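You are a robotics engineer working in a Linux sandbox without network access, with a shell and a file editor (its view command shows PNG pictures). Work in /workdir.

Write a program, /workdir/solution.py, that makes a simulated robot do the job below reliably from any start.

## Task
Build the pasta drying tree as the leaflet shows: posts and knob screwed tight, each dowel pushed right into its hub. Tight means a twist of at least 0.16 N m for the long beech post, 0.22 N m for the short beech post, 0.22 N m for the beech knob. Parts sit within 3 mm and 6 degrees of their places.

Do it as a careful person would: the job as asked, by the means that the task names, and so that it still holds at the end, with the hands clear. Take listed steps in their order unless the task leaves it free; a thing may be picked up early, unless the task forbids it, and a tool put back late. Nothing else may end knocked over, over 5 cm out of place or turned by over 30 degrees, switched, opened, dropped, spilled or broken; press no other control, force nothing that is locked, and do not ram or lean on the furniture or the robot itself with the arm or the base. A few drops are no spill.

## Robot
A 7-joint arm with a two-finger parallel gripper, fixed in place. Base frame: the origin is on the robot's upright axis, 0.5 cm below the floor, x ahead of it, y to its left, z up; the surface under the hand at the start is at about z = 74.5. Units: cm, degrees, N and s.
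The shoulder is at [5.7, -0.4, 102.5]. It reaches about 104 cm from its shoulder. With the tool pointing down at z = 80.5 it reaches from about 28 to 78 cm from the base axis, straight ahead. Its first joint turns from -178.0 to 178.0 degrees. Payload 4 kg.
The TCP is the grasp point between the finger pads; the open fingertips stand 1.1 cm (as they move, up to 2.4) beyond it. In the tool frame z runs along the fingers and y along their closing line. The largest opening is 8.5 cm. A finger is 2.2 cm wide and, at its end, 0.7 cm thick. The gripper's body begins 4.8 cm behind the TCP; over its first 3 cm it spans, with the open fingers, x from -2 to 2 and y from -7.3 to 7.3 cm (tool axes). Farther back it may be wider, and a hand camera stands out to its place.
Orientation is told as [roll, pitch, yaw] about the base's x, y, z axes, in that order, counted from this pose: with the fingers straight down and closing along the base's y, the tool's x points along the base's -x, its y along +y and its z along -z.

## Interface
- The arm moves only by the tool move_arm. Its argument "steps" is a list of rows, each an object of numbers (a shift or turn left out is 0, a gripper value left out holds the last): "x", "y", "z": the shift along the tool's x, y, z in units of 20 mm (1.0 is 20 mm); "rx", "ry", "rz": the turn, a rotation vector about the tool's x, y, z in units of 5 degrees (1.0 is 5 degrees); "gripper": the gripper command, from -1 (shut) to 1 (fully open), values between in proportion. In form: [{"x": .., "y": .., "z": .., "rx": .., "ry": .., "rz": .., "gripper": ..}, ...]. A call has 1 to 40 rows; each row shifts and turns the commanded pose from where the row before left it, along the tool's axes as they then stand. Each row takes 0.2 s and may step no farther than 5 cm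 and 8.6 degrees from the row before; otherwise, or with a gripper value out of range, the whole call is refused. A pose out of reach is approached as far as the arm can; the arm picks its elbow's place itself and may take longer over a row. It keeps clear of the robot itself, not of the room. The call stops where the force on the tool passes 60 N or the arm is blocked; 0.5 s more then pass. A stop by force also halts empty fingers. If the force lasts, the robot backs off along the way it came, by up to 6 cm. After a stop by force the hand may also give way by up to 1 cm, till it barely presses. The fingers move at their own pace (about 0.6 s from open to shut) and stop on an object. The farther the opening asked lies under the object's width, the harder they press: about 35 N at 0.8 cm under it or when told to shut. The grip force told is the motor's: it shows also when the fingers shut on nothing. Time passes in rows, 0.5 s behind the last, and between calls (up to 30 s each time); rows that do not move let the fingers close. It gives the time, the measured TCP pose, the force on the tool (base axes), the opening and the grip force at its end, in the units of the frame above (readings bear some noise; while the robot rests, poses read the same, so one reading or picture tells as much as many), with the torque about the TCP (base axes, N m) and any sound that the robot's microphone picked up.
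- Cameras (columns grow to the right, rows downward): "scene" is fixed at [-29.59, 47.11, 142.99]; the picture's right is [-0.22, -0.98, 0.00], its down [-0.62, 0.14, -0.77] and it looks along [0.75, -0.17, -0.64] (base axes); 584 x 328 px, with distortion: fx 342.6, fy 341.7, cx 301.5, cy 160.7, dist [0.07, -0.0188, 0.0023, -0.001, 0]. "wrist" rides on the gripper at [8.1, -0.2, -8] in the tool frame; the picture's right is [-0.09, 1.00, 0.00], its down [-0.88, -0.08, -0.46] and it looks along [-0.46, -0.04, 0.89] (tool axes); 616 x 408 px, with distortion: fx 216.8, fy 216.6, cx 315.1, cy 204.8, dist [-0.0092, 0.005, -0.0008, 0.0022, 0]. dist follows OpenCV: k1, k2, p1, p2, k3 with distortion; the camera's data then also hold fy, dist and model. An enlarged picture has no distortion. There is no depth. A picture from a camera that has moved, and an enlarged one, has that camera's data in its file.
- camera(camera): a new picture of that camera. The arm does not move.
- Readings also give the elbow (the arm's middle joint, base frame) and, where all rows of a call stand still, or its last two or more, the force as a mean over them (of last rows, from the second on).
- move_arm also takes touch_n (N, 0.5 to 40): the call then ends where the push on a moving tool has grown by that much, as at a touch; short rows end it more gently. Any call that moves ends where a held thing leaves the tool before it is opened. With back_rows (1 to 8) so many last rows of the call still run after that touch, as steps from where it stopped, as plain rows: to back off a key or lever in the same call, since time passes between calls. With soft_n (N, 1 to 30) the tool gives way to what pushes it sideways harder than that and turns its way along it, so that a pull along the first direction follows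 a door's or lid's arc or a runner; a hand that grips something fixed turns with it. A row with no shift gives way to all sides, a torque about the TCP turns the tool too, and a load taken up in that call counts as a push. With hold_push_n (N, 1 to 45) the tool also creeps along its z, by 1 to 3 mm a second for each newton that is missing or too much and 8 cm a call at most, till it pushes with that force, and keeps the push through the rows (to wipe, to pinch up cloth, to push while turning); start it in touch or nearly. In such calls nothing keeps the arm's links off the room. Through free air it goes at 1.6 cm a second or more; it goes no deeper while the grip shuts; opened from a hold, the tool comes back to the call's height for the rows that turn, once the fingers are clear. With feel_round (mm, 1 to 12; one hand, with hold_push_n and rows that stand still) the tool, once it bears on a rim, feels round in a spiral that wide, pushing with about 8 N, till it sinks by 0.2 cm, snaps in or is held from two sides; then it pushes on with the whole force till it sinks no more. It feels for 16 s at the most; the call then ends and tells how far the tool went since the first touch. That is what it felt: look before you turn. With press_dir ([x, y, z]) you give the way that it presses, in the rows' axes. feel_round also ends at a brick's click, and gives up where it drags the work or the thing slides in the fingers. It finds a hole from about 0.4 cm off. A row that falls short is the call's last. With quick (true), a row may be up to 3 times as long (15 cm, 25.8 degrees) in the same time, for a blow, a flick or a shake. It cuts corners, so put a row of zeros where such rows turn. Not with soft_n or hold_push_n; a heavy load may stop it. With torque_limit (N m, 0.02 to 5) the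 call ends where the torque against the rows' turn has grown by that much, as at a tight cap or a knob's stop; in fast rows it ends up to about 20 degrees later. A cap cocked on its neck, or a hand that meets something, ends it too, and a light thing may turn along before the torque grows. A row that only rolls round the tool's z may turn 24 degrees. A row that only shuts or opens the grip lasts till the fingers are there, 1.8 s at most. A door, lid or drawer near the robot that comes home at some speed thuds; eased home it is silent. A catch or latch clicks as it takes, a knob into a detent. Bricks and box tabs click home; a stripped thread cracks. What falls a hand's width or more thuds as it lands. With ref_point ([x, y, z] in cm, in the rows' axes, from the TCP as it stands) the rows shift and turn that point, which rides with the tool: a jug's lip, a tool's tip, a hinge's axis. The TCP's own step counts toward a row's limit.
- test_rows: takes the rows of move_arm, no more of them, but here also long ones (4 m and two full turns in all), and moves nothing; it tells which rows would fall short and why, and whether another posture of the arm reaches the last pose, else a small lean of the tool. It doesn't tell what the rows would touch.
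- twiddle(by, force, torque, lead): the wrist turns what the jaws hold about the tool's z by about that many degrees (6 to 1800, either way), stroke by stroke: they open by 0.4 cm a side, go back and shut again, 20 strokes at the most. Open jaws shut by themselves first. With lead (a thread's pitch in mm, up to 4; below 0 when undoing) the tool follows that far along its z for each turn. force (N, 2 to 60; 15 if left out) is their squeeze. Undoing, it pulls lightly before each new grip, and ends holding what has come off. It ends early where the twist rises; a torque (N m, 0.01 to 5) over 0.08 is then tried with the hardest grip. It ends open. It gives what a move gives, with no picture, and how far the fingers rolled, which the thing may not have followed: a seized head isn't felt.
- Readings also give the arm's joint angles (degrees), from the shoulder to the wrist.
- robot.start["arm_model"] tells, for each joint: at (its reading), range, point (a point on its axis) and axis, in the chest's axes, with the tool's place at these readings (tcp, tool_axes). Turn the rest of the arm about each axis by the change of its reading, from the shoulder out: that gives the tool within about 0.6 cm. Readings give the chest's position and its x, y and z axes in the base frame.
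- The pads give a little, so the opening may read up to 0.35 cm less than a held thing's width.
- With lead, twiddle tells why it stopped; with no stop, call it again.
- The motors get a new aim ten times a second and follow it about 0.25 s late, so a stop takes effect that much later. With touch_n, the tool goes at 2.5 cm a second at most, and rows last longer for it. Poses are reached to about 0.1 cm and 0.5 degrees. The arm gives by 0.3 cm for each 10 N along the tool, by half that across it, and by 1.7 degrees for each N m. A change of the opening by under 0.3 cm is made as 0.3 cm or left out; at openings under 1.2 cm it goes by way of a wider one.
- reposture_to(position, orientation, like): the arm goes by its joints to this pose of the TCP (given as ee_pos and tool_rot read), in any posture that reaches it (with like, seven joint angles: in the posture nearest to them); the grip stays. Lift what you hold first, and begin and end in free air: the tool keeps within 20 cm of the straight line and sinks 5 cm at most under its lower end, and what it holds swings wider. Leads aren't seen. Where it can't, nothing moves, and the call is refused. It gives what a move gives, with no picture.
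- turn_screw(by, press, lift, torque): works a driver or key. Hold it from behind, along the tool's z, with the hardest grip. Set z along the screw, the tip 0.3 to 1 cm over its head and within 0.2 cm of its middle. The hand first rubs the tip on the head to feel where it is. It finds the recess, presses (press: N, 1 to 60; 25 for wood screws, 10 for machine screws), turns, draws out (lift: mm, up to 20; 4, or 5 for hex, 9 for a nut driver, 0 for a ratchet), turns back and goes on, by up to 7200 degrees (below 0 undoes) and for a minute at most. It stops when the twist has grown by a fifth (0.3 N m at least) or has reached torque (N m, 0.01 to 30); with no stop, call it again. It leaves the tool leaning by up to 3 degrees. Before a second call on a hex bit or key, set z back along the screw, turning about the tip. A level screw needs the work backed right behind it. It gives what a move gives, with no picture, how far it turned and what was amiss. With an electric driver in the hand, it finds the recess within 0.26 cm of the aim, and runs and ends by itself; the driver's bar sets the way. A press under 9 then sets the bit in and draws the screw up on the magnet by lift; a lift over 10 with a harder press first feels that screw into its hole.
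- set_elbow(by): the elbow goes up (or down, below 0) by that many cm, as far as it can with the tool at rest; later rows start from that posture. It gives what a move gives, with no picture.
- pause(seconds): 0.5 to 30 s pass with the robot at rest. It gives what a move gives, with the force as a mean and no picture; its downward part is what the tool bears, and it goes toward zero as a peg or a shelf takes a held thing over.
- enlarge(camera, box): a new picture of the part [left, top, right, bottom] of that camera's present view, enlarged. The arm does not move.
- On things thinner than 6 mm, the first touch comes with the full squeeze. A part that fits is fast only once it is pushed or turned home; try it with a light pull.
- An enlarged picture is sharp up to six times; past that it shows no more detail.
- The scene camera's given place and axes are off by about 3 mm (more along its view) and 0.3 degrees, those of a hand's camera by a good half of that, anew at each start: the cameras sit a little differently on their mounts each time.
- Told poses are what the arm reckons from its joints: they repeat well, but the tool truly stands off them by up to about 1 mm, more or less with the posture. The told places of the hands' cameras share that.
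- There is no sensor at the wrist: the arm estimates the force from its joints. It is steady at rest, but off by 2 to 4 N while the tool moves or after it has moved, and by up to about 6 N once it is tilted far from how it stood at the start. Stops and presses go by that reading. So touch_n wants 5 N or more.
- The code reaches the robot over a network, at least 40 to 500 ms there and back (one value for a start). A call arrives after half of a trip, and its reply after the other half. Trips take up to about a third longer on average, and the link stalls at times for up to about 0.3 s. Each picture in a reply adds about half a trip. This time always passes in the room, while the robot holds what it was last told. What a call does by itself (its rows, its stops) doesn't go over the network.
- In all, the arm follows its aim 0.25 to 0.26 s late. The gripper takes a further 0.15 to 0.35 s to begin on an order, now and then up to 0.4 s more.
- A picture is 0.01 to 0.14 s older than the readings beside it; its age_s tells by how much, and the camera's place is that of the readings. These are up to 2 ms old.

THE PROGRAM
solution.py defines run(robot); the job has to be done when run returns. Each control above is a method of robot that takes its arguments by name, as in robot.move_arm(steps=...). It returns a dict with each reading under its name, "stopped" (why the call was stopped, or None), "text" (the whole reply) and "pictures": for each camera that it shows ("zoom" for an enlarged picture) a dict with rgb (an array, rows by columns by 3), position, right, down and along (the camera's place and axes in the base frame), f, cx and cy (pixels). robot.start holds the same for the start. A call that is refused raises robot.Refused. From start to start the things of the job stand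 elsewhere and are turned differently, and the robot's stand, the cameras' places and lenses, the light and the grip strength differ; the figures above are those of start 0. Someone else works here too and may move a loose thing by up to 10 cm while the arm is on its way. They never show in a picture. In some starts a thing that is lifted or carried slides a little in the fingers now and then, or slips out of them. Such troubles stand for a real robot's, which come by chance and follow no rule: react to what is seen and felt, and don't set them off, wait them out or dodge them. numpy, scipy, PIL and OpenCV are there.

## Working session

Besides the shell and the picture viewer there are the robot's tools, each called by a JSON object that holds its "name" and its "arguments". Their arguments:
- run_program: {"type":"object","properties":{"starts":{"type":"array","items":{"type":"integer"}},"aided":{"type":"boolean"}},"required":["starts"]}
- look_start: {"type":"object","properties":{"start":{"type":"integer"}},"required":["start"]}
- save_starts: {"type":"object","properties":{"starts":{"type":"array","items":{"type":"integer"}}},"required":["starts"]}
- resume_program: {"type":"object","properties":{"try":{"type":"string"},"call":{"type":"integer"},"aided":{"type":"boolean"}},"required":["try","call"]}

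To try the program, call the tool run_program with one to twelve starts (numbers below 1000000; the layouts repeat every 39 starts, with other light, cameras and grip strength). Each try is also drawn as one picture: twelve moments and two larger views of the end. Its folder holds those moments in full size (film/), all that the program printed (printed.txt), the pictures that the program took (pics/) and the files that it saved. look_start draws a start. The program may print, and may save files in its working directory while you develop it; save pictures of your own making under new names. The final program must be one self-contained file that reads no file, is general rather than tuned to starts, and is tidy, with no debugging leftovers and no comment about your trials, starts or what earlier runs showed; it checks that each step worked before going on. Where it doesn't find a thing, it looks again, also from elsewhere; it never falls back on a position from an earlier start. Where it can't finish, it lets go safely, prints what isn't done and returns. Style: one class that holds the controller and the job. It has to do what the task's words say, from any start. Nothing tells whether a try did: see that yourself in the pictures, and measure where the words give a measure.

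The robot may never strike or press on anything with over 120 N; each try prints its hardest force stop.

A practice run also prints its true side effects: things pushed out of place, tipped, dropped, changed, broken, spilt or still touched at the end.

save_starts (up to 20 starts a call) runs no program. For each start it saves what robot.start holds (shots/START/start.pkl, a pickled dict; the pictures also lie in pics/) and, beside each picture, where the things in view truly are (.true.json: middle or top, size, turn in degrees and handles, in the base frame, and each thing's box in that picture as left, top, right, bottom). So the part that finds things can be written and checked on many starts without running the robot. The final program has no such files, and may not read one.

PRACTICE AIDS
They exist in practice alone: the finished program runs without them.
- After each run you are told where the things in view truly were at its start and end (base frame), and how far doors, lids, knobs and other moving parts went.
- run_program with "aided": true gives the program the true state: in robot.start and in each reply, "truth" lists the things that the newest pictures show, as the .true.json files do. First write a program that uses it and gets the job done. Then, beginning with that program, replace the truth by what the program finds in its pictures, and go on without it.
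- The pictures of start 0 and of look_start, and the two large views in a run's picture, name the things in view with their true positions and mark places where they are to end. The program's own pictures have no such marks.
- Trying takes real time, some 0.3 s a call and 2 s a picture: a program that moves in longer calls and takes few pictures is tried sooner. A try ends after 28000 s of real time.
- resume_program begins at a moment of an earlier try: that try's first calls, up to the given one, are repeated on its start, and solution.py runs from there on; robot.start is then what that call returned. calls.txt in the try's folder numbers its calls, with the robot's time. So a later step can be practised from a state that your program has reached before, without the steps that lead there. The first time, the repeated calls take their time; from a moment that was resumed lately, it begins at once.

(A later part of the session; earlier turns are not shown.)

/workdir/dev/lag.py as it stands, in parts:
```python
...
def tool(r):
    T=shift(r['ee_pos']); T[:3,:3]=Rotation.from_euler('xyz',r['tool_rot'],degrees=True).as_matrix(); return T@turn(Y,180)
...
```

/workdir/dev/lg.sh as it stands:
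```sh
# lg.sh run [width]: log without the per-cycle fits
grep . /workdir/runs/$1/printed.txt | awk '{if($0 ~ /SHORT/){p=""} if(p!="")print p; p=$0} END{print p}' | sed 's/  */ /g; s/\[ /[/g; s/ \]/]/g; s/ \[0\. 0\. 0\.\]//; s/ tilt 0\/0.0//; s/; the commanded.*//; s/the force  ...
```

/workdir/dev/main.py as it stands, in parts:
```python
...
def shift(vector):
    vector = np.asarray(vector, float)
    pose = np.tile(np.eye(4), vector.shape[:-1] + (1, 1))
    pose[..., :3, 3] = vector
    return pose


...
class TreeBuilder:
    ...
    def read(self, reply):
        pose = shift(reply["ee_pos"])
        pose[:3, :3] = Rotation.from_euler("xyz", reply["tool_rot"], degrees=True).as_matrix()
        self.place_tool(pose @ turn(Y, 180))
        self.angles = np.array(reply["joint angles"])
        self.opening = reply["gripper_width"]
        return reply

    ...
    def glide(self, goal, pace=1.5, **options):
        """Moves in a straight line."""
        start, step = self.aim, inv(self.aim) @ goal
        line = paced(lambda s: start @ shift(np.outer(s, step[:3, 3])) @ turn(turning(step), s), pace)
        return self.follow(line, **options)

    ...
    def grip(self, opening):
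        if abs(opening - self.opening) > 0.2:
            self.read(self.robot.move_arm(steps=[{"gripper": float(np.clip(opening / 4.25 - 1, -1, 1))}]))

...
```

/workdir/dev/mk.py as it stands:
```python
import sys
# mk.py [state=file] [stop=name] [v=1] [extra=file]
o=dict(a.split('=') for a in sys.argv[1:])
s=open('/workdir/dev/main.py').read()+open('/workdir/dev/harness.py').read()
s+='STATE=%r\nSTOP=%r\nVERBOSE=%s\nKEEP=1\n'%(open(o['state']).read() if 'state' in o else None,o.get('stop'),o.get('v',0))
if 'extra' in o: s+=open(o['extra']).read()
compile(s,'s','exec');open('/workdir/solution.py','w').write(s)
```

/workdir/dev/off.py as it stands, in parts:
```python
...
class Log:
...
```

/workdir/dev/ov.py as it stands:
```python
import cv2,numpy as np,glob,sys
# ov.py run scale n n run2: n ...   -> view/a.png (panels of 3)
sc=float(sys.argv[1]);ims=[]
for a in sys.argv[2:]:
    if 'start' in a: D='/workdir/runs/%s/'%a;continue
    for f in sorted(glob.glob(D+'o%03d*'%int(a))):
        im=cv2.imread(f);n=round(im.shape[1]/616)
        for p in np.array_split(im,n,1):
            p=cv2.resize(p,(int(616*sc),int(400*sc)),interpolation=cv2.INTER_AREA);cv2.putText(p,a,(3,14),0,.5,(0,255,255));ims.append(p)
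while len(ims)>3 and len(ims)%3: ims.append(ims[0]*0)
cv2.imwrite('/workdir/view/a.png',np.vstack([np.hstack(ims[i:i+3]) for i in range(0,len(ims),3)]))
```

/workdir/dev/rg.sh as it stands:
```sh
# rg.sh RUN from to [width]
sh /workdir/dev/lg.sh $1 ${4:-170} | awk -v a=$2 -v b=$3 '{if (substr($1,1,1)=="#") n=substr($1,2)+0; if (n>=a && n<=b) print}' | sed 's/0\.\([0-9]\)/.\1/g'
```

{"name": "run_program", "arguments": {"starts": [64,65,67,71,73,74,75,76,77,80,66,62], "aided": true}}

```text
start 64: the program ran to its end; ended at 1832 s after 613 calls; force stops 0; side effects: none; picture: runs/039_start64/film.png
truly, at the start (base frame, cm): marble base middle [53.5, 5.2, 75.4], turned 172.0 degrees; green hub middle [33.0, 13.5, 75.1], turned 71.0 degrees; short dowel middle [49.9, 43.0, 75.7], turned -85.0 degrees; short dowel middle [50.2, 39.7, 75.7], turned -85.0 degrees; short dowel middle [50.5, 36.4, 75.7], turned -85.0 degrees; short dowel middle [50.8, 33.4, 75.7], turned -85.0 degrees; short dowel middle [51.1, 29.9, 75.7], turned -85.0 degrees; red hub middle [44.4, -16.5, 75.1], turned 141.0 degrees; long dowel middle [46.4, -25.9, 75.7], turned -66.0 degrees; long dowel middle [47.7, -28.9, 75.7], turned -66.0 degrees; long dowel middle [49.0, -31.9, 75.7], turned -66.0 degrees; long dowel middle [50.4, -34.9, 75.7], turned -66.0 degrees; long dowel middle [51.7, -37.9, 75.7], turned -66.0 degrees; long dowel middle [53.0, -41.0, 75.7], turned -66.0 degrees; long beech post middle [53.5, 18.4, 75.5], turned -24.0 degrees; short beech post middle [58.3, -13.8, 75.5], turned -47.0 degrees
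truly, at the end (base frame, cm): marble base middle [53.2, 4.9, 75.4], turned 173.0 degrees; green hub middle [53.1, 4.9, 90.2], turned 49.0 degrees; short dowel middle [52.4, -2.1, 90.2], turned 174.0 degrees; short dowel middle [49.6, 11.1, 90.2], turned 29.0 degrees; short dowel middle [57.9, 10.2, 90.2], turned -43.0 degrees; short dowel middle [59.7, 2.2, 90.2], turned -113.0 degrees; short dowel middle [46.2, 3.5, 90.2], turned 102.0 degrees; red hub middle [53.2, 5.0, 100.8], turned 168.0 degrees; long dowel middle [62.6, 3.0, 100.7], turned -102.0 degrees; long dowel middle [43.7, 6.9, 100.7], turned 79.0 degrees; long dowel middle [59.6, 12.2, 100.8], turned -41.0 degrees; long dowel middle [46.7, -2.2, 100.8], turned 138.0 degrees; long dowel middle [56.2, -4.2, 100.8], turned -162.0 degrees; long dowel middle [50.2, 14.2, 100.9], turned 18.0 degrees; long beech post middle [53.2, 4.9, 84.3], turned 77.0 degrees; short beech post middle [53.2, 4.9, 97.4], turned 40.0 degrees

start 65: the program ran to its end; ended at 1861 s after 657 calls; force stops 0; side effects: none; picture: runs/039_start65/film.png
truly, at the start (base frame, cm): marble base middle [49.1, 35.8, 74.8], turned 147.0 degrees; green hub middle [60.8, 19.2, 74.5], turned -51.0 degrees; short dowel middle [31.3, 71.3, 75.1], turned -51.0 degrees; short dowel middle [33.4, 68.8, 75.1], turned -51.0 degrees; short dowel middle [35.5, 66.2, 75.1], turned -51.0 degrees; short dowel middle [37.5, 63.7, 75.1], turned -51.0 degrees; short dowel middle [39.6, 61.1, 75.1], turned -51.0 degrees; red hub middle [33.5, 31.1, 74.5], turned 39.0 degrees; long dowel middle [65.6, 7.3, 75.1], turned -71.0 degrees; long dowel middle [66.7, 4.1, 75.1], turned -71.0 degrees; long dowel middle [67.7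, 1.0, 75.1], turned -71.0 degrees; long dowel middle [68.8, -2.1, 75.1], turned -71.0 degrees; long dowel middle [69.8, -5.2, 75.1], turned -71.0 degrees; long dowel middle [70.9, -8.3, 75.1], turned -71.0 degrees; long beech post middle [50.5, 55.8, 74.8], turned 156.0 degrees; short beech post middle [66.3, 43.6, 74.8], turned 40.0 degrees
truly, at the end (base frame, cm): marble base middle [43.0, 30.4, 74.8], turned 143.0 degrees; green hub middle [43.0, 30.4, 89.6], turned -32.0 degrees; short dowel middle [40.3, 37.0, 89.6], turned -158.0 degrees; short dowel middle [49.0, 26.7, 89.6], turned 59.0 degrees; short dowel middle [41.2, 23.5, 89.5], turned -14.0 degrees; short dowel middle [35.9, 29.9, 89.5], turned -86.0 degrees; short dowel middle [48.5, 34.9, 89.6], turned 129.0 degrees; red hub middle [43.0, 30.4, 100.1], turned 36.0 degrees; long dowel middle [50.9, 36.1, 100.1], turned -54.0 degrees; long dowel middle [35.1, 24.8, 100.1], turned 125.0 degrees; long dowel middle [42.1, 40.1, 100.2], turned 5.0 degrees; long dowel middle [43.9, 20.8, 100.2], turned -175.0 degrees; long dowel middle [51.8, 26.3, 100.2], turned -115.0 degrees; long dowel middle [34.2, 34.4, 100.2], turned 66.0 degrees; long beech post middle [43.0, 30.4, 83.7], turned 63.0 degrees; short beech post middle [43.0, 30.4, 96.8], turned -87.0 degrees

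start 67: the program ran to its end; ended at 1651 s after 673 calls; force stops 0; side effects: none; picture: runs/039_start67/film.png
truly, at the start (base frame, cm): marble base middle [39.0, 41.9, 76.1], turned -146.0 degrees; green hub middle [21.4, 33.5, 75.8], turned 141.0 degrees; short dowel middle [3.1, 67.1, 76.4], turned -44.0 degrees; short dowel middle [5.3, 64.9, 76.4], turned -44.0 degrees; short dowel middle [7.8, 62.5, 76.4], turned -44.0 degrees; short dowel middle [10.0, 60.3, 76.4], turned -44.0 degrees; short dowel middle [12.4, 58.0, 76.4], turned -44.0 degrees; red hub middle [45.2, 20.6, 75.8], turned -58.0 degrees; long dowel middle [59.5, 22.4, 76.4], turned -78.0 degrees; long dowel middle [60.2, 19.0, 76.4], turned -78.0 degrees; long dowel middle [60.9, 15.8, 76.4], turned -78.0 degrees; long dowel middle [61.6, 12.6, 76.4], turned -78.0 degrees; long dowel middle [62.4, 9.3, 76.4], turned -78.0 degrees; long dowel middle [63.1, 6.1, 76.4], turned -78.0 degrees; long beech post middle [22.8, 55.7, 76.1], turned -79.0 degrees; short beech post middle [51.7, 31.0, 76.1], turned -1.0 degrees
truly, at the end (base frame, cm): marble base middle [35.4, 37.9, 76.1], turned -149.0 degrees; green hub middle [35.5, 37.9, 90.9], turned 128.0 degrees; short dowel middle [31.1, 43.5, 90.9], turned 38.0 degrees; short dowel middle [42.3, 35.9, 90.9], turned -107.0 degrees; short dowel middle [35.7, 30.8, 90.9], turned -178.0 degrees; short dowel middle [28.8, 35.5, 90.9], turned 109.0 degrees; short dowel middle [39.4, 43.8, 90.9], turned -33.0 degrees; red hub middle [35.4, 37.9, 101.5], turned -47.0 degrees; long dowel middle [38.2, 47.2, 101.5], turned -16.0 degrees; long dowel middle [32.6, 28.6, 101.5], turned 163.0 degrees; long dowel middle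 [44.9, 40.1, 101.5], turned -77.0 degrees; long dowel middle [26.0, 35.6, 101.5], turned 104.0 degrees; long dowel middle [28.7, 44.9, 101.6], turned 44.0 degrees; long dowel middle [42.1, 30.8, 101.5], turned -137.0 degrees; long beech post middle [35.4, 37.9, 85.0], turned 63.0 degrees; short beech post middle [35.4, 37.9, 98.2], turned 24.0 degrees

start 71: the program ran to its end; ended at 1689 s after 637 calls; force stops 0; side effects: none; picture: runs/039_start71/film.png
truly, at the start (base frame, cm): marble base middle [40.8, -3.5, 75.4], turned -165.0 degrees; green hub middle [40.2, -24.1, 75.0], turned -69.0 degrees; short dowel middle [45.0, 36.2, 75.7], turned -116.0 degrees; short dowel middle [43.5, 33.1, 75.7], turned -116.0 degrees; short dowel middle [42.1, 30.1, 75.7], turned -116.0 degrees; short dowel middle [40.6, 27.1, 75.7], turned -116.0 degrees; short dowel middle [39.1, 24.0, 75.7], turned -116.0 degrees; red hub middle [47.7, 14.2, 75.0], turned -132.0 degrees; long dowel middle [54.0, -34.8, 75.7], turned -103.0 degrees; long dowel middle [53.3, -38.1, 75.7], turned -103.0 degrees; long dowel middle [52.6, -41.4, 75.7], turned -103.0 degrees; long dowel middle [51.8, -44.9, 75.7], turned -103.0 degrees; long dowel middle [51.0, -48.2, 75.7], turned -103.0 degrees; long dowel middle [50.3, -51.5, 75.7], turned -103.0 degrees; long beech post middle [56.9, -4.0, 75.4], turned 99.0 degrees; short beech post middle [53.9, -27.9, 75.4], turned -53.0 degrees
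truly, at the end (base frame, cm): marble base middle [43.7, -9.1, 75.4], turned -166.0 degrees; green hub middle [43.7, -9.1, 90.5], turned -27.0 degrees; short dowel middle [42.5, -16.3, 90.6], turned 171.0 degrees; short dowel middle [48.8, -3.9, 90.5], turned -45.0 degrees; short dowel middle [40.4, -2.6, 90.5], turned -153.0 degrees; short dowel middle [36.5, -10.2, 90.5], turned 99.0 degrees; short dowel middle [50.2, -12.4, 90.5], turned -117.0 degrees; red hub middle [43.7, -9.1, 101.4], turned -166.0 degrees; long dowel middle [34.0, -11.4, 101.3], turned 104.0 degrees; long dowel middle [53.3, -6.7, 101.3], turned -76.0 degrees; long dowel middle [50.4, -16.3, 101.3], turned -137.0 degrees; long dowel middle [36.9, -1.9, 101.4], turned 43.0 degrees; long dowel middle [40.7, -18.5, 101.4], turned 163.0 degrees; long dowel middle [46.5, 0.4, 101.6], turned -17.0 degrees; long beech post middle [43.7, -9.1, 84.5], turned -170.0 degrees; short beech post middle [43.7, -9.1, 98.0], turned 163.0 degrees

start 73: the program ran to its end; ended at 1739 s after 625 calls; force stops 0; side effects: none; picture: runs/039_start73/film.png
truly, at the start (base frame, cm): marble base middle [59.1, -2.2, 76.6], turned -6.0 degrees; green hub middle [40.0, 2.9, 76.3], turned -94.0 degrees; short dowel middle [45.8, 34.0, 76.8], turned -99.0 degrees; short dowel middle [45.3, 30.9, 76.8], turned -99.0 degrees; short dowel middle [44.9, 27.8, 76.8], turned -99.0 degrees; short dowel middle [44.4, 24.6, 76.8], turned -99.0 degrees; short dowel middle [43.9, 21.5, 76.8], turned -99.0 degrees; red hub middle [35.7, -23.7, 76.3], turned 47.0 degrees; long dowel middle [62.8, -26.7, 76.8], turned -103.0 degrees; long dowel middle [62.1, -29.8, 76.8], turned -103.0 degrees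; long dowel middle [61.4, -32.9, 76.8], turned -103.0 degrees; long dowel middle [60.7, -36.0, 76.8], turned -103.0 degrees; long dowel middle [60.0, -39.0, 76.8], turned -103.0 degrees; long dowel middle [59.3, -42.1, 76.8], turned -103.0 degrees; long beech post middle [47.3, -14.5, 76.6], turned -96.0 degrees; short beech post middle [55.2, 15.0, 76.6], turned -8.0 degrees
truly, at the end (base frame, cm): marble base middle [52.9, -2.4, 76.6], turned -12.0 degrees; green hub middle [52.9, -2.4, 90.8], turned -105.0 degrees; short dowel middle [51.0, -9.1, 90.9], turned 164.0 degrees; short dowel middle [50.5, 3.9, 90.8], turned 20.0 degrees; short dowel middle [58.2, 1.9, 90.9], turned -51.0 degrees; short dowel middle [58.7, -6.2, 90.9], turned -122.0 degrees; short dowel middle [46.1, -2.8, 90.8], turned 93.0 degrees; red hub middle [52.9, -2.4, 101.1], turned 76.0 degrees; long dowel middle [61.8, 0.2, 101.0], turned -73.0 degrees; long dowel middle [44.0, -5.1, 101.0], turned 106.0 degrees; long dowel middle [59.6, -8.9, 100.9], turned -134.0 degrees; long dowel middle [46.1, 3.9, 101.1], turned 47.0 degrees; long dowel middle [50.7, -11.5, 101.0], turned 166.0 degrees; long dowel middle [55.1, 6.6, 101.0], turned -14.0 degrees; long beech post middle [52.9, -2.4, 85.1], turned -16.0 degrees; short beech post middle [52.9, -2.4, 97.8], turned -44.0 degrees

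start 74: the program ran to its end; ended at 1742 s after 682 calls; force stops 0; side effects: none; picture: runs/039_start74/film.png
truly, at the start (base frame, cm): marble base middle [49.5, 36.8, 76.2], turned -137.0 degrees; green hub middle [45.4, 18.2, 75.9], turned 74.0 degrees; short dowel middle [14.3, 67.0, 76.5], turned -66.0 degrees; short dowel middle [15.6, 64.0, 76.5], turned -66.0 degrees; short dowel middle [17.0, 60.9, 76.5], turned -66.0 degrees; short dowel middle [18.3, 57.9, 76.5], turned -66.0 degrees; short dowel middle [19.5, 55.0, 76.5], turned -66.0 degrees; red hub middle [24.3, 36.4, 75.9], turned 159.0 degrees; long dowel middle [63.9, 16.1, 76.5], turned -46.0 degrees; long dowel middle [66.3, 13.8, 76.5], turned -46.0 degrees; long dowel middle [68.6, 11.4, 76.5], turned -46.0 degrees; long dowel middle [70.9, 9.0, 76.5], turned -46.0 degrees; long dowel middle [73.2, 6.6, 76.5], turned -46.0 degrees; long dowel middle [75.6, 4.2, 76.5], turned -46.0 degrees; long beech post middle [34.3, 62.0, 76.3], turned 136.0 degrees; short beech post middle [58.5, 19.1, 76.3], turned -6.0 degrees
truly, at the end (base frame, cm): marble base middle [41.0, 32.4, 76.2], turned -137.0 degrees; green hub middle [40.9, 32.3, 91.2], turned 100.0 degrees; short dowel middle [46.1, 27.3, 91.2], turned 45.0 degrees; short dowel middle [39.7, 39.5, 91.2], turned 10.0 degrees; short dowel middle [33.8, 33.4, 91.2], turned 82.0 degrees; short dowel middle [37.8, 25.9, 91.2], turned 154.0 degrees; short dowel middle [47.3, 35.8, 91.2], turned -61.0 degrees; red hub middle [40.9, 32.4, 101.9], turned 140.0 degrees; long dowel middle [50.1, 35.8, 101.7], turned -69.0 degrees; long dowel middle [31.8, 28.9, 101.8], turned 111.0 degrees; long dowel middle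 [39.4, 22.7, 101.8], turned 171.0 degrees; long dowel middle [42.6, 42.1, 101.9], turned -10.0 degrees; long dowel middle [48.5, 26.2, 101.9], turned -130.0 degrees; long dowel middle [33.4, 38.6, 101.9], turned 51.0 degrees; long beech post middle [41.0, 32.4, 85.2], turned -41.0 degrees; short beech post middle [41.0, 32.4, 98.5], turned -53.0 degrees

start 75: the program ran to its end; ended at 1708 s after 640 calls; force stops 0; side effects: none; picture: runs/039_start75/film.png
truly, at the start (base frame, cm): marble base middle [56.0, 2.5, 75.6], turned 169.0 degrees; green hub middle [42.3, -3.9, 75.3], turned -16.0 degrees; short dowel middle [56.7, 40.9, 75.9], turned -67.0 degrees; short dowel middle [58.0, 37.7, 75.9], turned -67.0 degrees; short dowel middle [59.3, 34.7, 75.9], turned -67.0 degrees; short dowel middle [60.5, 31.7, 75.9], turned -67.0 degrees; short dowel middle [61.7, 29.0, 75.9], turned -67.0 degrees; red hub middle [34.1, -3.6, 75.3], turned -128.0 degrees; long dowel middle [46.3, -23.9, 75.9], turned -92.0 degrees; long dowel middle [46.2, -27.1, 75.9], turned -92.0 degrees; long dowel middle [46.1, -30.4, 75.9], turned -92.0 degrees; long dowel middle [45.9, -33.6, 75.9], turned -92.0 degrees; long dowel middle [45.8, -36.8, 75.9], turned -92.0 degrees; long dowel middle [45.7, -40.1, 75.9], turned -92.0 degrees; long beech post middle [52.1, 19.3, 75.6], turned 156.0 degrees; short beech post middle [59.1, -17.4, 75.6], turned -68.0 degrees
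truly, at the end (base frame, cm): marble base middle [51.1, 3.0, 75.6], turned 164.0 degrees; green hub middle [51.0, 2.9, 90.1], turned -8.0 degrees; short dowel middle [52.2, -3.9, 90.1], turned -171.0 degrees; short dowel middle [54.2, 9.2, 90.2], turned -27.0 degrees; short dowel middle [46.1, 7.8, 90.1], turned 45.0 degrees; short dowel middle [44.9, -0.4, 90.1], turned 118.0 degrees; short dowel middle [58.0, 2.0, 90.1], turned -97.0 degrees; red hub middle [51.1, 3.0, 100.5], turned -94.0 degrees; long dowel middle [59.6, 7.3, 100.5], turned -63.0 degrees; long dowel middle [42.6, -1.3, 100.5], turned 117.0 degrees; long dowel middle [59.1, -2.2, 100.5], turned -123.0 degrees; long dowel middle [43.1, 8.1, 100.6], turned 58.0 degrees; long dowel middle [50.6, -6.5, 100.6], turned 177.0 degrees; long dowel middle [51.6, 12.5, 100.6], turned -3.0 degrees; long beech post middle [51.1, 3.0, 84.3], turned -147.0 degrees; short beech post middle [51.1, 3.0, 97.3], turned 44.0 degrees

start 76: the program ran to its end; ended at 1657 s after 665 calls; force stops 0; side effects: none; picture: runs/039_start76/film.png
truly, at the start (base frame, cm): marble base middle [48.7, 34.7, 76.5], turned -33.0 degrees; green hub middle [42.2, 12.4, 76.2], turned 142.0 degrees; short dowel middle [30.4, 65.5, 76.7], turned -37.0 degrees; short dowel middle [32.8, 63.7, 76.7], turned -37.0 degrees; short dowel middle [35.2, 61.8, 76.7], turned -37.0 degrees; short dowel middle [37.6, 60.0, 76.7], turned -37.0 degrees; short dowel middle [40.1, 58.1, 76.7], turned -37.0 degrees; red hub middle [25.2, 42.4, 76.2], turned -174.0 degrees; long dowel middle [70.9, 13.2, 76.7], turned -13.0 degrees; long dowel middle [73.8, 12.5, 76.7], turned -13.0 degrees; long dowel middle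 [76.8, 11.8, 76.7], turned -13.0 degrees; long dowel middle [79.7, 11.1, 76.7], turned -13.0 degrees; long dowel middle [82.7, 10.4, 76.7], turned -13.0 degrees; long dowel middle [85.7, 9.7, 76.7], turned -13.0 degrees; long beech post middle [43.6, 51.4, 76.5], turned 55.0 degrees; short beech post middle [65.1, 23.5, 76.5], turned 151.0 degrees
truly, at the end (base frame, cm): marble base middle [41.7, 30.8, 76.5], turned -39.0 degrees; green hub middle [41.7, 30.8, 90.2], turned 161.0 degrees; short dowel middle [45.4, 25.4, 90.2], turned 34.0 degrees; short dowel middle [35.5, 33.0, 90.2], turned 70.0 degrees; short dowel middle [41.8, 37.4, 90.1], turned -2.0 degrees; short dowel middle [48.0, 32.7, 90.2], turned -74.0 degrees; short dowel middle [37.8, 25.5, 90.1], turned 143.0 degrees; red hub middle [41.7, 30.8, 99.9], turned 164.0 degrees; long dowel middle [48.2, 37.0, 99.8], turned -47.0 degrees; long dowel middle [35.2, 24.7, 99.9], turned 133.0 degrees; long dowel middle [50.3, 28.3, 99.9], turned -107.0 degrees; long dowel middle [33.2, 33.4, 99.9], turned 73.0 degrees; long dowel middle [39.7, 39.5, 99.9], turned 13.0 degrees; long dowel middle [43.7, 22.1, 99.9], turned 13.0 degrees; long beech post middle [41.7, 30.8, 84.7], turned -81.0 degrees; short beech post middle [41.7, 30.8, 96.9], turned 106.0 degrees

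start 77: the program ran to its end; ended at 1583 s after 628 calls; force stops 0; side effects: none; picture: runs/039_start77/film.png
truly, at the start (base frame, cm): marble base middle [41.3, 39.4, 76.7], turned 37.0 degrees; green hub middle [30.0, 23.3, 76.4], turned -94.0 degrees; short dowel middle [10.5, 64.0, 76.9], turned -61.0 degrees; short dowel middle [12.1, 61.2, 76.9], turned -61.0 degrees; short dowel middle [13.6, 58.4, 76.9], turned -61.0 degrees; short dowel middle [15.1, 55.6, 76.9], turned -61.0 degrees; short dowel middle [16.7, 52.8, 76.9], turned -61.0 degrees; red hub middle [20.3, 40.7, 76.4], turned 135.0 degrees; long dowel middle [64.3, 20.6, 76.9], turned -58.0 degrees; long dowel middle [66.0, 17.9, 76.9], turned -58.0 degrees; long dowel middle [67.6, 15.2, 76.9], turned -58.0 degrees; long dowel middle [69.3, 12.4, 76.9], turned -58.0 degrees; long dowel middle [71.0, 9.7, 76.9], turned -58.0 degrees; long dowel middle [72.7, 7.0, 76.9], turned -58.0 degrees; long beech post middle [30.9, 55.1, 76.7], turned -121.0 degrees; short beech post middle [68.6, 35.2, 76.7], turned -9.0 degrees
truly, at the end (base frame, cm): marble base middle [38.4, 35.7, 76.7], turned 33.0 degrees; green hub middle [38.4, 35.8, 91.1], turned -91.0 degrees; short dowel middle [34.3, 41.4, 91.1], turned 36.0 degrees; short dowel middle [44.9, 33.5, 91.1], turned -110.0 degrees; short dowel middle [38.3, 28.9, 91.1], turned 179.0 degrees; short dowel middle [31.8, 33.7, 91.0], turned 107.0 degrees; short dowel middle [42.5, 41.3, 91.1], turned -37.0 degrees; red hub middle [38.3, 35.7, 101.3], turned 109.0 degrees; long dowel middle [44.5, 42.8, 101.3], turned -41.0 degrees; long dowel middle [32.2, 28.6, 101.3], turned 139.0 degrees; long dowel middle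 [47.6, 33.9, 101.3], turned -101.0 degrees; long dowel middle [29.1, 37.4, 101.3], turned 79.0 degrees; long dowel middle [35.3, 44.6, 101.4], turned 19.0 degrees; long dowel middle [41.3, 26.8, 101.3], turned -162.0 degrees; long beech post middle [38.4, 35.7, 85.3], turned 51.0 degrees; short beech post middle [38.4, 35.7, 98.1], turned 56.0 degrees

start 80: the program ran to its end; ended at 1582 s after 613 calls; force stops 0; side effects: none; picture: runs/039_start80/film.png
truly, at the start (base frame, cm): marble base middle [52.2, 33.9, 76.5], turned -65.0 degrees; green hub middle [61.2, 23.7, 76.2], turned -149.0 degrees; short dowel middle [23.6, 60.3, 76.8], turned -76.0 degrees; short dowel middle [24.3, 57.5, 76.8], turned -76.0 degrees; short dowel middle [25.0, 54.8, 76.8], turned -76.0 degrees; short dowel middle [25.7, 51.7, 76.8], turned -76.0 degrees; short dowel middle [26.4, 49.0, 76.8], turned -76.0 degrees; red hub middle [55.4, 14.6, 76.2], turned -87.0 degrees; long dowel middle [75.9, 15.7, 76.8], turned -71.0 degrees; long dowel middle [76.8, 12.9, 76.8], turned -71.0 degrees; long dowel middle [77.8, 10.1, 76.8], turned -71.0 degrees; long dowel middle [78.8, 7.3, 76.8], turned -71.0 degrees; long dowel middle [79.8, 4.5, 76.8], turned -71.0 degrees; long dowel middle [80.8, 1.7, 76.8], turned -71.0 degrees; long beech post middle [65.5, 42.9, 76.6], turned -46.0 degrees; short beech post middle [46.7, 57.6, 76.6], turned 172.0 degrees
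truly, at the end (base frame, cm): marble base middle [45.1, 27.8, 76.5], turned -87.0 degrees; green hub middle [45.1, 27.7, 89.9], turned -154.0 degrees; short dowel middle [40.6, 32.3, 89.9], turned 44.0 degrees; short dowel middle [46.0, 21.4, 89.9], turned -172.0 degrees; short dowel middle [51.4, 26.6, 89.9], turned -100.0 degrees; short dowel middle [48.1, 33.4, 89.9], turned -28.0 degrees; short dowel middle [39.3, 24.9, 89.8], turned 117.0 degrees; red hub middle [45.1, 27.8, 99.4], turned -76.0 degrees; long dowel middle [51.3, 33.9, 99.4], turned -46.0 degrees; long dowel middle [38.8, 21.7, 99.5], turned 134.0 degrees; long dowel middle [53.5, 25.4, 99.4], turned -106.0 degrees; long dowel middle [36.7, 30.2, 99.4], turned 74.0 degrees; long dowel middle [43.1, 36.3, 99.6], turned 13.0 degrees; long dowel middle [47.1, 19.3, 99.5], turned -167.0 degrees; long beech post middle [45.1, 27.8, 84.5], turned 51.0 degrees; short beech post middle [45.1, 27.8, 96.4], turned -89.0 degrees

start 66: the program ran to its end; ended at 1660 s after 630 calls; force stops 0; side effects: none; picture: runs/039_start66/film.png
truly, at the start (base frame, cm): marble base middle [41.4, 52.3, 75.0], turned 150.0 degrees; green hub middle [49.5, 32.6, 74.7], turned -69.0 degrees; short dowel middle [2.5, 69.4, 75.3], turned -23.0 degrees; short dowel middle [5.2, 68.2, 75.3], turned -23.0 degrees; short dowel middle [7.7, 67.1, 75.3], turned -23.0 degrees; short dowel middle [10.7, 65.9, 75.3], turned -23.0 degrees; short dowel middle [13.2, 64.8, 75.3], turned -23.0 degrees; red hub middle [27.7, 36.5, 74.7], turned -39.0 degrees; long dowel middle [58.4, 32.5, 75.3], turned -37.0 degrees; long dowel middle [60.8, 30.7, 75.3], turned -37.0 degrees; long dowel middle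 [63.1, 28.9, 75.3], turned -37.0 degrees; long dowel middle [65.5, 27.1, 75.3], turned -37.0 degrees; long dowel middle [67.9, 25.3, 75.3], turned -37.0 degrees; long dowel middle [70.2, 23.5, 75.3], turned -37.0 degrees; long beech post middle [52.9, 44.3, 75.1], turned -129.0 degrees; short beech post middle [28.7, 62.6, 75.1], turned 85.0 degrees
truly, at the end (base frame, cm): marble base middle [31.7, 40.5, 75.0], turned 145.0 degrees; green hub middle [31.7, 40.6, 88.4], turned -41.0 degrees; short dowel middle [36.5, 36.4, 88.3], turned 49.0 degrees; short dowel middle [25.3, 41.1, 88.4], turned 86.0 degrees; short dowel middle [30.3, 46.8, 88.4], turned 13.0 degrees; short dowel middle [37.2, 43.9, 88.4], turned -58.0 degrees; short dowel middle [29.3, 34.6, 88.4], turned 158.0 degrees; red hub middle [31.7, 40.5, 97.9], turned -45.0 degrees; long dowel middle [34.0, 48.9, 97.9], turned -16.0 degrees; long dowel middle [29.4, 32.1, 97.9], turned 164.0 degrees; long dowel middle [40.1, 42.8, 97.9], turned -75.0 degrees; long dowel middle [23.3, 38.2, 97.9], turned 106.0 degrees; long dowel middle [25.5, 46.6, 97.9], turned 46.0 degrees; long dowel middle [37.8, 34.3, 97.8], turned -136.0 degrees; long beech post middle [31.7, 40.5, 83.0], turned 105.0 degrees; short beech post middle [31.7, 40.5, 94.9], turned 113.0 degrees

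start 62: the program ran to its end; ended at 1967 s after 772 calls; force stops 0; side effects: none; picture: runs/039_start62/film.png
truly, at the start (base frame, cm): marble base middle [47.3, -17.4, 76.4], turned -99.0 degrees; green hub middle [40.2, -31.7, 76.1], turned -102.0 degrees; short dowel middle [58.8, 19.9, 76.7], turned -110.0 degrees; short dowel middle [57.7, 17.0, 76.7], turned -110.0 degrees; short dowel middle [56.7, 14.2, 76.7], turned -110.0 degrees; short dowel middle [55.7, 11.4, 76.7], turned -110.0 degrees; short dowel middle [54.6, 8.5, 76.7], turned -110.0 degrees; red hub middle [35.4, 4.6, 76.1], turned 3.0 degrees; long dowel middle [36.7, -44.1, 76.7], turned -62.0 degrees; long dowel middle [38.1, -46.8, 76.7], turned -62.0 degrees; long dowel middle [39.4, -49.2, 76.7], turned -62.0 degrees; long dowel middle [40.9, -52.1, 76.7], turned -62.0 degrees; long dowel middle [42.4, -54.7, 76.7], turned -62.0 degrees; long dowel middle [43.7, -57.2, 76.7], turned -62.0 degrees; long beech post middle [56.9, -29.3, 76.5], turned 73.0 degrees; short beech post middle [53.0, -3.2, 76.5], turned -175.0 degrees
truly, at the end (base frame, cm): marble base middle [46.9, -17.6, 76.4], turned -119.0 degrees; green hub middle [46.9, -17.5, 90.0], turned -92.0 degrees; short dowel middle [58.0, 18.1, 77.2], turned -110.0 degrees; short dowel middle [57.7, 16.8, 76.7], turned -110.0 degrees; short dowel middle [40.6, -19.3, 90.0], turned 106.0 degrees; short dowel middle [43.3, -12.1, 90.0], turned 34.0 degrees; short dowel middle [53.0, -19.9, 90.0], turned -111.0 degrees; red hub middle [47.0, -17.6, 99.7], turned -42.0 degrees; long dowel middle [53.5, -23.6, 99.7], turned -133.0 degrees; long dowel middle [40.4, -11.6, 99.6], turned 47.0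 degrees; long dowel middle [55.4, -14.8, 99.6], turned -72.0 degrees; long dowel middle [38.5, -20.2, 99.7], turned 107.0 degrees; long dowel middle [48.9, -8.9, 99.7], turned -13.0 degrees; long dowel middle [45.0, -26.2, 99.7], turned -13.0 degrees; long beech post middle [46.9, -17.6, 84.6], turned -144.0 degrees; short beech post middle [46.9, -17.6, 96.7], turned -149.0 degrees
```

```bash
cd /workdir; python dev/sm.py $(cd runs; ls -d 039_*) | cut -c1-480
```

```text
-- 039_start62
get_bearings@0 ERR [.01 -.05 .09] S .941/.941 <16>
short3@296 g0/.31 **fingers met something on their way to short@302 <8> g0/.10 **short dowel is not where it was.@317 <7 missing {'short dowel': 1}> g0/.10 **fingers met something on their way to short@333 <8> g0/.10 **short dowel is not where it was.@348 <8> g0/.08 **fingers met something on their way to short@364 <8> g0/.13 **short dowel is not where it was.@378
short4@379 g0/.13 **short dowel is not where it was.@381 <8> g0/.10 **short dowel is not where it was.@395 <8> g0/.10 **fingers met something on their way to short@411 <8> noplan g0/.10 **short dowel is not where it was.@426 <8> g0/.09 **fingers met something on their way to short@442 <8> g0/.10 **short dowel is not where it was.@457
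long3@573 g0/.51|88,2|39,1|3,2|2,30 G6/3p-18 g0/.24|94,2|41,1|5,6|6,40 G18/19p-18 g0/.25|108,2|65,6|26,3|3,30|3,33 G3/0p1
withdraw@771 **Not done: push in short dowel 4, push in short dowel 5.@771 END calls 772 t 1967 real 2091 
gaps -4/0p5:6 -3/-8p-2:7 1/7p4:4 -3/8p4:5 -1/8p-6:6 1/5p-3:5 3/0p1:13 -2/0p4:6 -1/-1p-4:5
-- 039_start64
get_bearings@0 ERR [-.03 -.05 .04] S 1.023/1.029 <16>
withdraw@612 **The tree is built.@612 END calls 613 t 1831 real 2049 
gaps 4/-1p6:8 4/7p5:6 -3/10p5:9 3/3p12:8 2/-2p4:6 6/0p1:5 3/8p-5:5 7/10p1:7 3/2p0:5 7/7p3:6 5/7p5:6
-- 039_start65
get_bearings@0 ERR [.06 -.12 .05] S 1.030/1.029 <16>
shortpost@112 noplan g2/.27 g3/.40 [.01 -.16 -.26] r900 r223! r2!
withdraw@656 **The tree is built.@656 END calls 657 t 1860 real 2080 
gaps 4/1p15:6 -1/-8p3:7 1/1p1:7 -5/0p2:7 0/0p10:8 -5/-5p5:7 -1/-5p7:5 4/-5p15:6 -4/7p5:8 -3/8p4:6 5/-1p7:6
-- 039_start66
get_bearings@0 ERR [. -.06 .05] S .929/.929 <16>
shortpost@113 g3/1.74 {#117 out of reach, approached as far as t} [.02 -.03 -.23] r900 r171! r2!
short0@204 g0/.67 {#229 out of reach, approached as far as t}|97,6|70,12|43,16|12,25|-10,23|-27,11|-34,25|-40,24 G-4/1p8
withdraw@629 **The tree is built.@629 END calls 630 t 1660 real 1979 
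gaps -4/1p8:8 2/2p11:6 -2/6p2:6 -10/-8p2:6 1/-2p-1:6 -4/-4p0:5 -11/-1p-4:5 0/-1p0:5 -8/-1p0:6 -6/5p-1:5 2/-2p-8:5
-- 039_start67
get_bearings@0 ERR [.11 .1 .09] S 1.028/1.029 <16>
long0@390 g0/.22|119,2|79,10|43,2|9,19|7,33 G9/13p-12 g0/.05 {#449 out of reach, approached as far as t} {#453 out of reach, approached as far as t}|118,-1|80,8|40,1|10,20|11,35 G7/4p1
long1@480 g0/.46 {#497 out of reach, approached as far as t}|117,9|90,19|64,26|42,16|20,29|2,30|-2,29 G8/4p5
withdraw@671 **The tree is built.@671 END calls 673 t 1651 real 1935 
gaps 3/8p6:6 12/7p9:9 2/3p-3:6 -6/-5p-5:7 1/9p5:8 7/4p1:10 8/4p5:7 -1/3p-2:6 12/3p-2:5 10/4p4:5 -1/11p0:6
-- 039_start71
get_bearings@0 ERR [-.1 . .02] S 1.046/1.053 <16>
knob@149 noplan g1/.86 g1/.86 g0/.03 [.04 .01 -.11] r900 r760 r578! r1!
withdraw@636 **The tree is built.@636 END calls 637 t 1689 real 1900 
gaps 7/9p4:6 -5/-5p-2:6 -1/-1p8:6 -4/15p5:9 -1/9p1:7 -3/0p1:5 9/5p3:7 7/8p-2:5 -7/15p5:8 6/4p-2:5 0/8p11:6
-- 039_start73
get_bearings@0 ERR [-.01 -.06 .01] S .989/.994 <16>
withdraw@624 **The tree is built.@624 END calls 625 t 1739 real 1850 
gaps -4/0p0:9 -1/4p10:6 0/-5p9:5 1/2p5:6 -8/12p3:7 -1/11p-2:6 -4/-2p-3:6 -1/5p-6:4 2/5p3:6 -6/-2p-3:6 5/-2p-4:5
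-- 039_start74
get_bearings@0 ERR [-.02 -.06 .04] S 1.035/1.041 <16>
greenhub@79 g0/.07 **green hub is not where it was.@85 <15> g0/.08 [-.01 -.02 .16]
long0@405 g0/.25|104,2|56,-1|7,2|4,18 G3/0p-19 g0/.06 {#462 out of reach, approached as far as t} {#467 out of reach, approached as far as t}|123,4|89,8|53,3|4,4|2,32 G3/0p-10
withdraw@681 **The tree is built.@681 END calls 682 t 1742 real 2016 
gaps 2/12p-3:5 1/3p-1:6 -1/15p-7:6 2/9p7:6 -2/8p1:9 3/0p-10:9 4/0p-4:7 -2/2p-6:6 2/2p2:6 2/16p1:5 1/1p-1:6
-- 039_start75
get_bearings@0 ERR [.07 .05 .04] S 1.008/1.012 <16>
withdraw@639 **The tree is built.@639 END calls 640 t 1708 real 1957 
gaps 2/11p5:8 1/-1p4:7 6/6p12:9 3/8p14:7 -1/0p-2:6 -1/2p-3:5 5/2p3:5 -2/8p-1:5 5/3p6:8 2/5p4:7 0/5p1:5
-- 039_start76
get_bearings@0 ERR [.04 -.13 .08] S .949/.947 <16>
short1@234 g1/.54|119,2|77,6|42,8|6,3|-2,18|-4,28 G1/-1p-16 g0/.03|118,2|82,9|44,8|10,6|-2,27|-5,25 G-3/-1p6
withdraw@664 **The tree is built.@664 END calls 665 t 1657 real 1994 
gaps -1/0p6:7 -3/-1p6:12 5/6p-3:7 3/7p7:8 -6/-5p-2:6 7/1p-4:5 7/1p-1:5 5/1p-3:5 5/-2p1:5 8/-1p2:5 3/1p-4:6
-- 039_start77
get_bearings@0 ERR [.03 .01 .02] S 1.000/1.000 <16>
shortpost@99 noplan g2/.27 g3/.42 [-.03 .08 -.19] r900 r249! r2!
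long1@444 g0/.54 {#462 out of reach, approached as far as t}|96,5|75,4|19,1|3,13|0,24 G-1/-4p5
withdraw@627 **The tree is built.@627 END calls 628 t 1583 real 1739 
gaps -2/3p12:7 2/0p-3:8 1/11p8:8 -5/0p6:5 4/-1p10:7 0/-5p2:5 -1/-4p5:5 -6/0p-6:5 -3/-2p2:6 0/0p3:5 -5/0p0:6
-- 039_start80
get_bearings@0 ERR [-.11 .04 . ] S .930/.929 <16>
longpost@44 g3/.61 **long post is not where it was.@46 <16> g1/.40 [.01 -.06 -.15] r900 r1! r1!
withdraw@612 **The tree is built.@612 END calls 613 t 1582 real 1845 
gaps -2/-1p-8:6 0/4p6:6 5/-1p4:5 -1/4p6:6 -1/3p5:6 3/-10p5:5 -1/-3p10:5 6/-6p5:5 -5/-6p1:6 1/0p13:6 1/0p9:5
```

```bash
cd /workdir && sh dev/rg.sh 039_start62 296 366 150 | awk '!/fit / || !seen[$1]++' | grep -v "fit base"; python dev/ov.py 0.55 039_start62 267 271 298 317 329 348 360
```

```text
 #296 t966 fit short dowel .87 d [-0. 0. .01] [-.3 .4 -0.] ERR [.04 -.05 .14] tilt 90/89.6
 #296 t966 GAP .01 true .07 pitch .4
== add_branch_shortdowel_greenhub_3 call 296 t 966 real 951
 #296 t966 plan short dowel [57.8 17.1 76.8] ('cost .31', 0, [10, 52, 0, 79, -17, 54, -19])
 #299 t977 fit short dowel .83 d [-.1 -.19 -.05] [-.1 -.3 .8] ERR [-.04 -.02 .05] tilt 90/89.7
 #302 t984 move_arm [59.39 16.4 79.98] F [-2. 2. -0.] q [3 51 -12 78 -6 55 -26] ["stopped in row 13: touch
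Trouble: the fingers met something on their way to the short dowel.
 #314 t1004 survey 8 missing {}
 #314 t1004 plan short dowel [27.1 45.4 76.8] ('cost .10', 0, [68, 51, 0, 80, 4, 58, 17])
 #317 t1022 fit short dowel .35 d [-1.34 -.09 .06] [-.3 .1 .1] ERR [-32.28 27.19 -.39] tilt 90/9.3
Trouble: the short dowel is not where it was.
 #328 t1042 survey 7 missing {'short dowel': 1}
 #328 t1042 plan short dowel [57.7 16.8 76.8] ('cost .10', 0, [14, 54, 0, 72, -6, 62, -31])
 #329 t1058 at [6.4 15.7 85.5] off [.35 .1 .21] [-.1 .1 .2] q [11 50 -4 64 -3 73 -33] [13 50 0 65 -5 73 -31]
 #330 t1058 fit short dowel .85 d [-.07 -.02 -.03] [-0. -.1 .1] ERR [-.06 -.05 .05] tilt 90/89.6
 #333 t1065 move_arm [59.27 16.62 8.24] F [1. 1. -0.] q [12 53 -4 71 -3 64 -33] ["stopped in row 13: touch
Trouble: the fingers met something on their way to the short dowel.
 #345 t1081 survey 8 missing {}
 #345 t1081 plan short dowel [26.5 39.8 76.8] ('cost .10', 0, [66, 46, 0, 93, 4, 51, 17])
 #348 t1098 fit short dowel .34 d [-1.03 .57 -.01] [-0. -0. .5] ERR [-32.58 22.26 -.44] tilt 90/9.0
Trouble: the short dowel is not where it was.
 #359 t1117 survey 8 missing {}
 #359 t1117 plan short dowel [58.1 18.3 76.9] ('cost .08', 0, [15, 55, 0, 69, -6, 64, -32])
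 #361 t1132 fit short dowel .81 d [-.19 -.18 .19] [.2 .6 .1] ERR [-.13 .05 -.13] tilt 90/9.6
 #364 t1140 move_arm [59.42 17.66 79.76] F [-2. 2. 0.] q [17 54 4 68 -10 66 -30] ["stopped in row 14: touch
Trouble: the fingers met something on their way to the short dowel.
```

View /workdir/view/a.png

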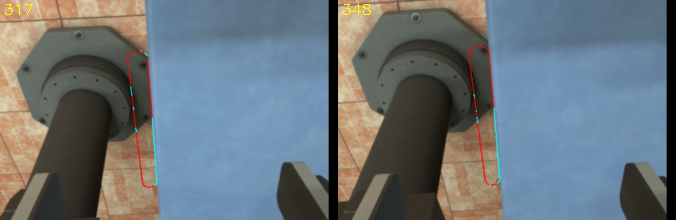

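```bash
cd /workdir && sh dev/rg.sh 039_start62 262 275 150 | awk '!/fit / || !seen[$1]++' | grep -v "fit base"; ls runs/039_start62/o2[5-7]*short* | tr '\n' ' ';  python dev/ov.py 0.55 039_start62 266 267 268 270 272 299 330 361; cd dev; python t18.py "short dowel" 039_start62:314:328:345:359 | cut -c1-260; cd ..; python dev/ov.py 0.55 039_start62 266 267 268 270 272 299 330 361
```

```text
 #262 t905 fit short dowel .86 d [-0. 0. -.03] [.2 -.2 -0.] ERR [.05 -.06 .08] tilt 90/9.2
 #262 t905 GAP -.03 true -.08 pitch -.2
== add_branch_shortdowel_greenhub_2 call 262 t 905 real 875
 #262 t905 plan short dowel [56.7 14.3 76.8] ('cost .47', 0, [4, 50, 0, 85, -23, 50, -8])
 #264 t911 fit short dowel .82 d [-.11 -.33 -.05] [-.1 -.3 .8] ERR [-.04 -.07 .05] tilt 90/89.7
 #268 t919 fit short dowel .78 d [-.03 .02 -0.] [-0. -0. 0.] ERR [-.07 -.05 .05] tilt 90/89.7
 #270 t922 took short dowel 1.12 1.13 34.7
 #274 t932 fit short dowel .94 d [-.01 .04 -0.] [-.1 -.1 -.2] ERR [0. .03 .04] tilt 89/9.5
runs/039_start62/o262_shortdowel.jpg runs/039_start62/o264_shortdowel.jpg runs/039_start62/o268_shortdowel.jpg runs/039_start62/o274_shortdowel.jpg 039_start62 314 short dowel | 0.72 l0.96 [27.1 44.9] h86 z-0.0 | 0.70 l1.00 [ 39.  -53.2] h29 z-0.0 | 0.68 l1.00 [ 43. -51.] h28 z-0.0 | 0.67 l1.00 [ 40.1 -45.7] h29 z-0.0
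039_start62 328 short dowel | 0.72 l0.98 [25.4 13. ] h87 z-0.0 | 0.69 l1.00 [ 43. -51.] h28 z-0.0 | 0.69 l1.00 [ 39.  -53.1] h29 z-0.0 | 0.65 l0.98 [25.4 13. ] h87 z0.0
039_start62 345 short dowel | 0.75 l1.00 [ 45.8 -56.2] h28 z-0.0 | 0.74 l1.00 [ 43.1 -51. ] h29 z-0.0 | 0.73 l1.00 [ 40.4 -55.8] h29 z-0.0 | 0.71 l1.00 [ 44.4 -53.6] h29 z-0.0
039_start62 359 short dowel | 0.77 l0.90 [ 39.2 -46.2] h0 z1.0 | 0.76 l0.90 [ 37.9 -46.8] h0 z1.0 | 0.70 l0.94 [27.1 45.3] h86 z-0.0 | 0.69 l1.00 [ 43. -51.] h28 z-0.0
```

View /workdir/view/a.png

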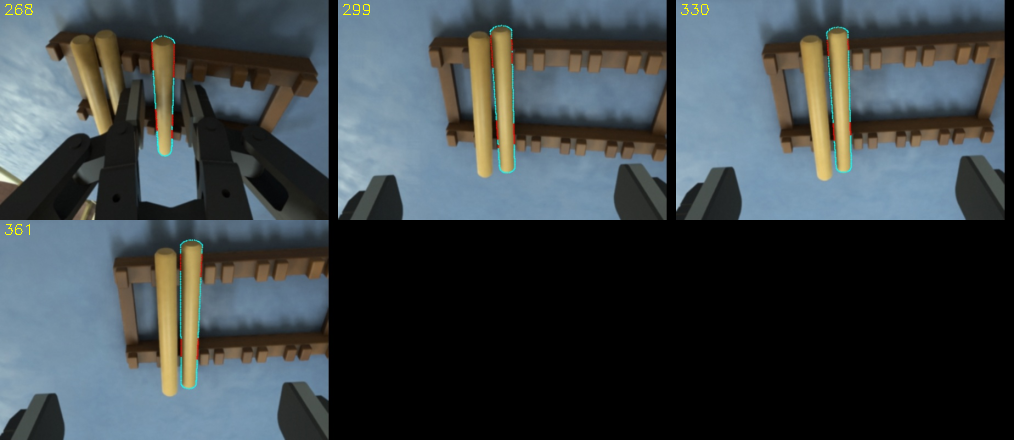

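```bash
cd /workdir/dev && cat > t19.py <<'E'
# things that changed place while not in the hand
from off import *
for run in sys.argv[1:]:
    run=run.split('/')[-1]; L=Log(run); prev=None;o=[]
    for f in L.fits:
        T=f['truth']
        if prev is not None and len(T)==len(prev[1]):
            for a,c in zip(prev[1],T):
                d=norm(np.subtract(a['centre'],c['centre']))
                if a['name']==c['name'] and d>.8 and max(a['centre'][2],c['centre'][2])<79 and 'dowel' in a['name']: o.append('%d-%d %s %.1f dz%.1f'%(prev[0],f['n'],a['name'],d,c['centre'][2]-a['centre'][2]))
        if len(T)>=16: prev=(f['n'],T)
    if o: print(run,*o[:5],sep='; ')
E
python t19.py ../runs/0{25,26,28,34,37,39}_* | cut -c1-230; sh rg.sh 2>/dev/null; grep -n "^==" ../runs/039_start62/printed.txt | head -10 | cut -c1-60 | tr '\n' ' '
```

```text
028_start0; 104-108 long dowel 1.4 dz0.0; 104-108 long dowel 1.3 dz0.0; 104-108 long dowel 1.3 dz0.0; 104-108 long dowel 1.3 dz0.0; 104-108 long dowel 1.4 dz0.0
039_start62; 191-197 short dowel 1.8 dz0.6

1:== get_bearings call 0 t 0 real 0 15:== place_base call 33 t 67 real 73 16:== stack_longpost call 33 t 67 real 73 36:== stack_greenhub call 68 t 252 real 181 49:== stack_shortpost call 89 t 292 real 215 69:== stack_redhub call 123 t 479 real 371 80:== stack_knob call 143 t 517 real 405 99:== add_branch_shortdowel_greenhub_0 call 178 t 747 real 6 129:== add_branch_shortdowel_greenhub_1 call 223 t 834 real  157:== add_branch_shortdowel_greenhub_2 call 262 t 905 real  
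```

```bash
cd /workdir && sh dev/rg.sh 039_start62 184 198 170 | awk '!/fit / || !seen[$1]++'; cd dev; python - <<'E'
from off import *
L=Log('039_start62')
for n in (187,191,197,225):
    f=[f for f in L.fits if f['n']==n]
    if f: print(n,[t['centre'] for t in f[0]['truth'] if t['name']=='short dowel'])
E
cd ..; python dev/ov.py 0.55 039_start62 187 191 225
```

```text
 #185 t764 fit green hub .87 d [-.04 .05 0.] ERR [-.01 -.01 .12]
 #185 t764 plan short dowel [54.6 8.6 76.8] ('cost .31', 0, [1, 48, 0, 89, -17, 51, -9])
 #187 t768 fit short dowel .78 d [-.04 -.07 -.03] [-.1 -.2 .5] ERR [-.02 .04 .04] tilt 90/89.8
 #189 t772 trim off [.1 0. -.05] [-.1 .3 -0.]
 #191 t776 fit short dowel .76 d [.02 .04 -0.] [-0. -0. -0.] ERR [-.01 -.02 .04] tilt 90/89.8
 #193 t780 took short dowel 1.12 1.13 35.3
 #197 t789 fit short dowel .94 d [.05 .04 -.02] [-.1 -.1 -.2] ERR [-.06 .02 .11] tilt 90/89.9
187 [[58.8, 19.9, 76.7], [57.7, 17.0, 76.7], [56.7, 14.2, 76.7], [55.7, 11.4, 76.7], [54.6, 8.5, 76.7]]
191 [[58.8, 19.9, 76.7], [57.7, 17.1, 76.7], [56.7, 14.2, 76.7], [55.7, 11.4, 76.7], [54.6, 8.6, 76.7]]
197 [[58.1, 18.3, 77.3], [57.8, 17.0, 76.7], [56.7, 14.1, 76.7], [55.7, 11.2, 76.7], [56.7, -22.4, 91.3]]
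225 [[58.1, 18.3, 77.3], [57.8, 17.0, 76.7], [56.7, 14.1, 76.7], [55.7, 11.2, 76.7], [53.2, -19.6, 90.1]]
```

View /workdir/view/a.png

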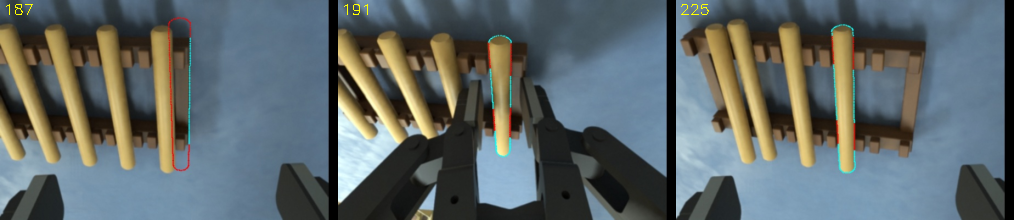

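```bash
cd /workdir && sed -n '189,196p' runs/039_start62/calls.txt | cut -c1-200; cat > dev/x1.py <<'E'
def custom(b):
    b.read(b.robot.start); b.aim = b.tool
    def show(tag):
        r = b.robot.camera(camera='wrist'); cv2.imwrite('x_%s.jpg' % tag, r['pictures']['wrist']['rgb'][..., ::-1])
        r = b.robot.enlarge(camera='scene', box=[275, 45, 335, 105]); cv2.imwrite('y_%s.jpg' % tag, r['pictures']['zoom']['rgb'][..., ::-1])
        print(tag, b.tool[:3, 3], b.robot.last['contact_force'], b.opening, [t['centre'] for t in b.robot.truth if t['name'] == 'short dowel'])
    show('0'); b.grip(0); show('1')
    b.glide(shift(4.5 * Z) @ b.aim, 1.0); show('2')
    b.glide(shift(4.5 * Z) @ b.aim, 1.0); show('3')
E
python dev/mk.py state=runs/039_start62/state_stack_knob_178.b64 extra=dev/x1.py
```

```text
189 772.4 s move_arm
190 776.0 s move_arm
191 776.1 s enlarge
192 777.7 s move_arm
193 779.7 s move_arm
194 788.5 s move_arm
195 789.3 s move_arm
196 789.4 s enlarge
```

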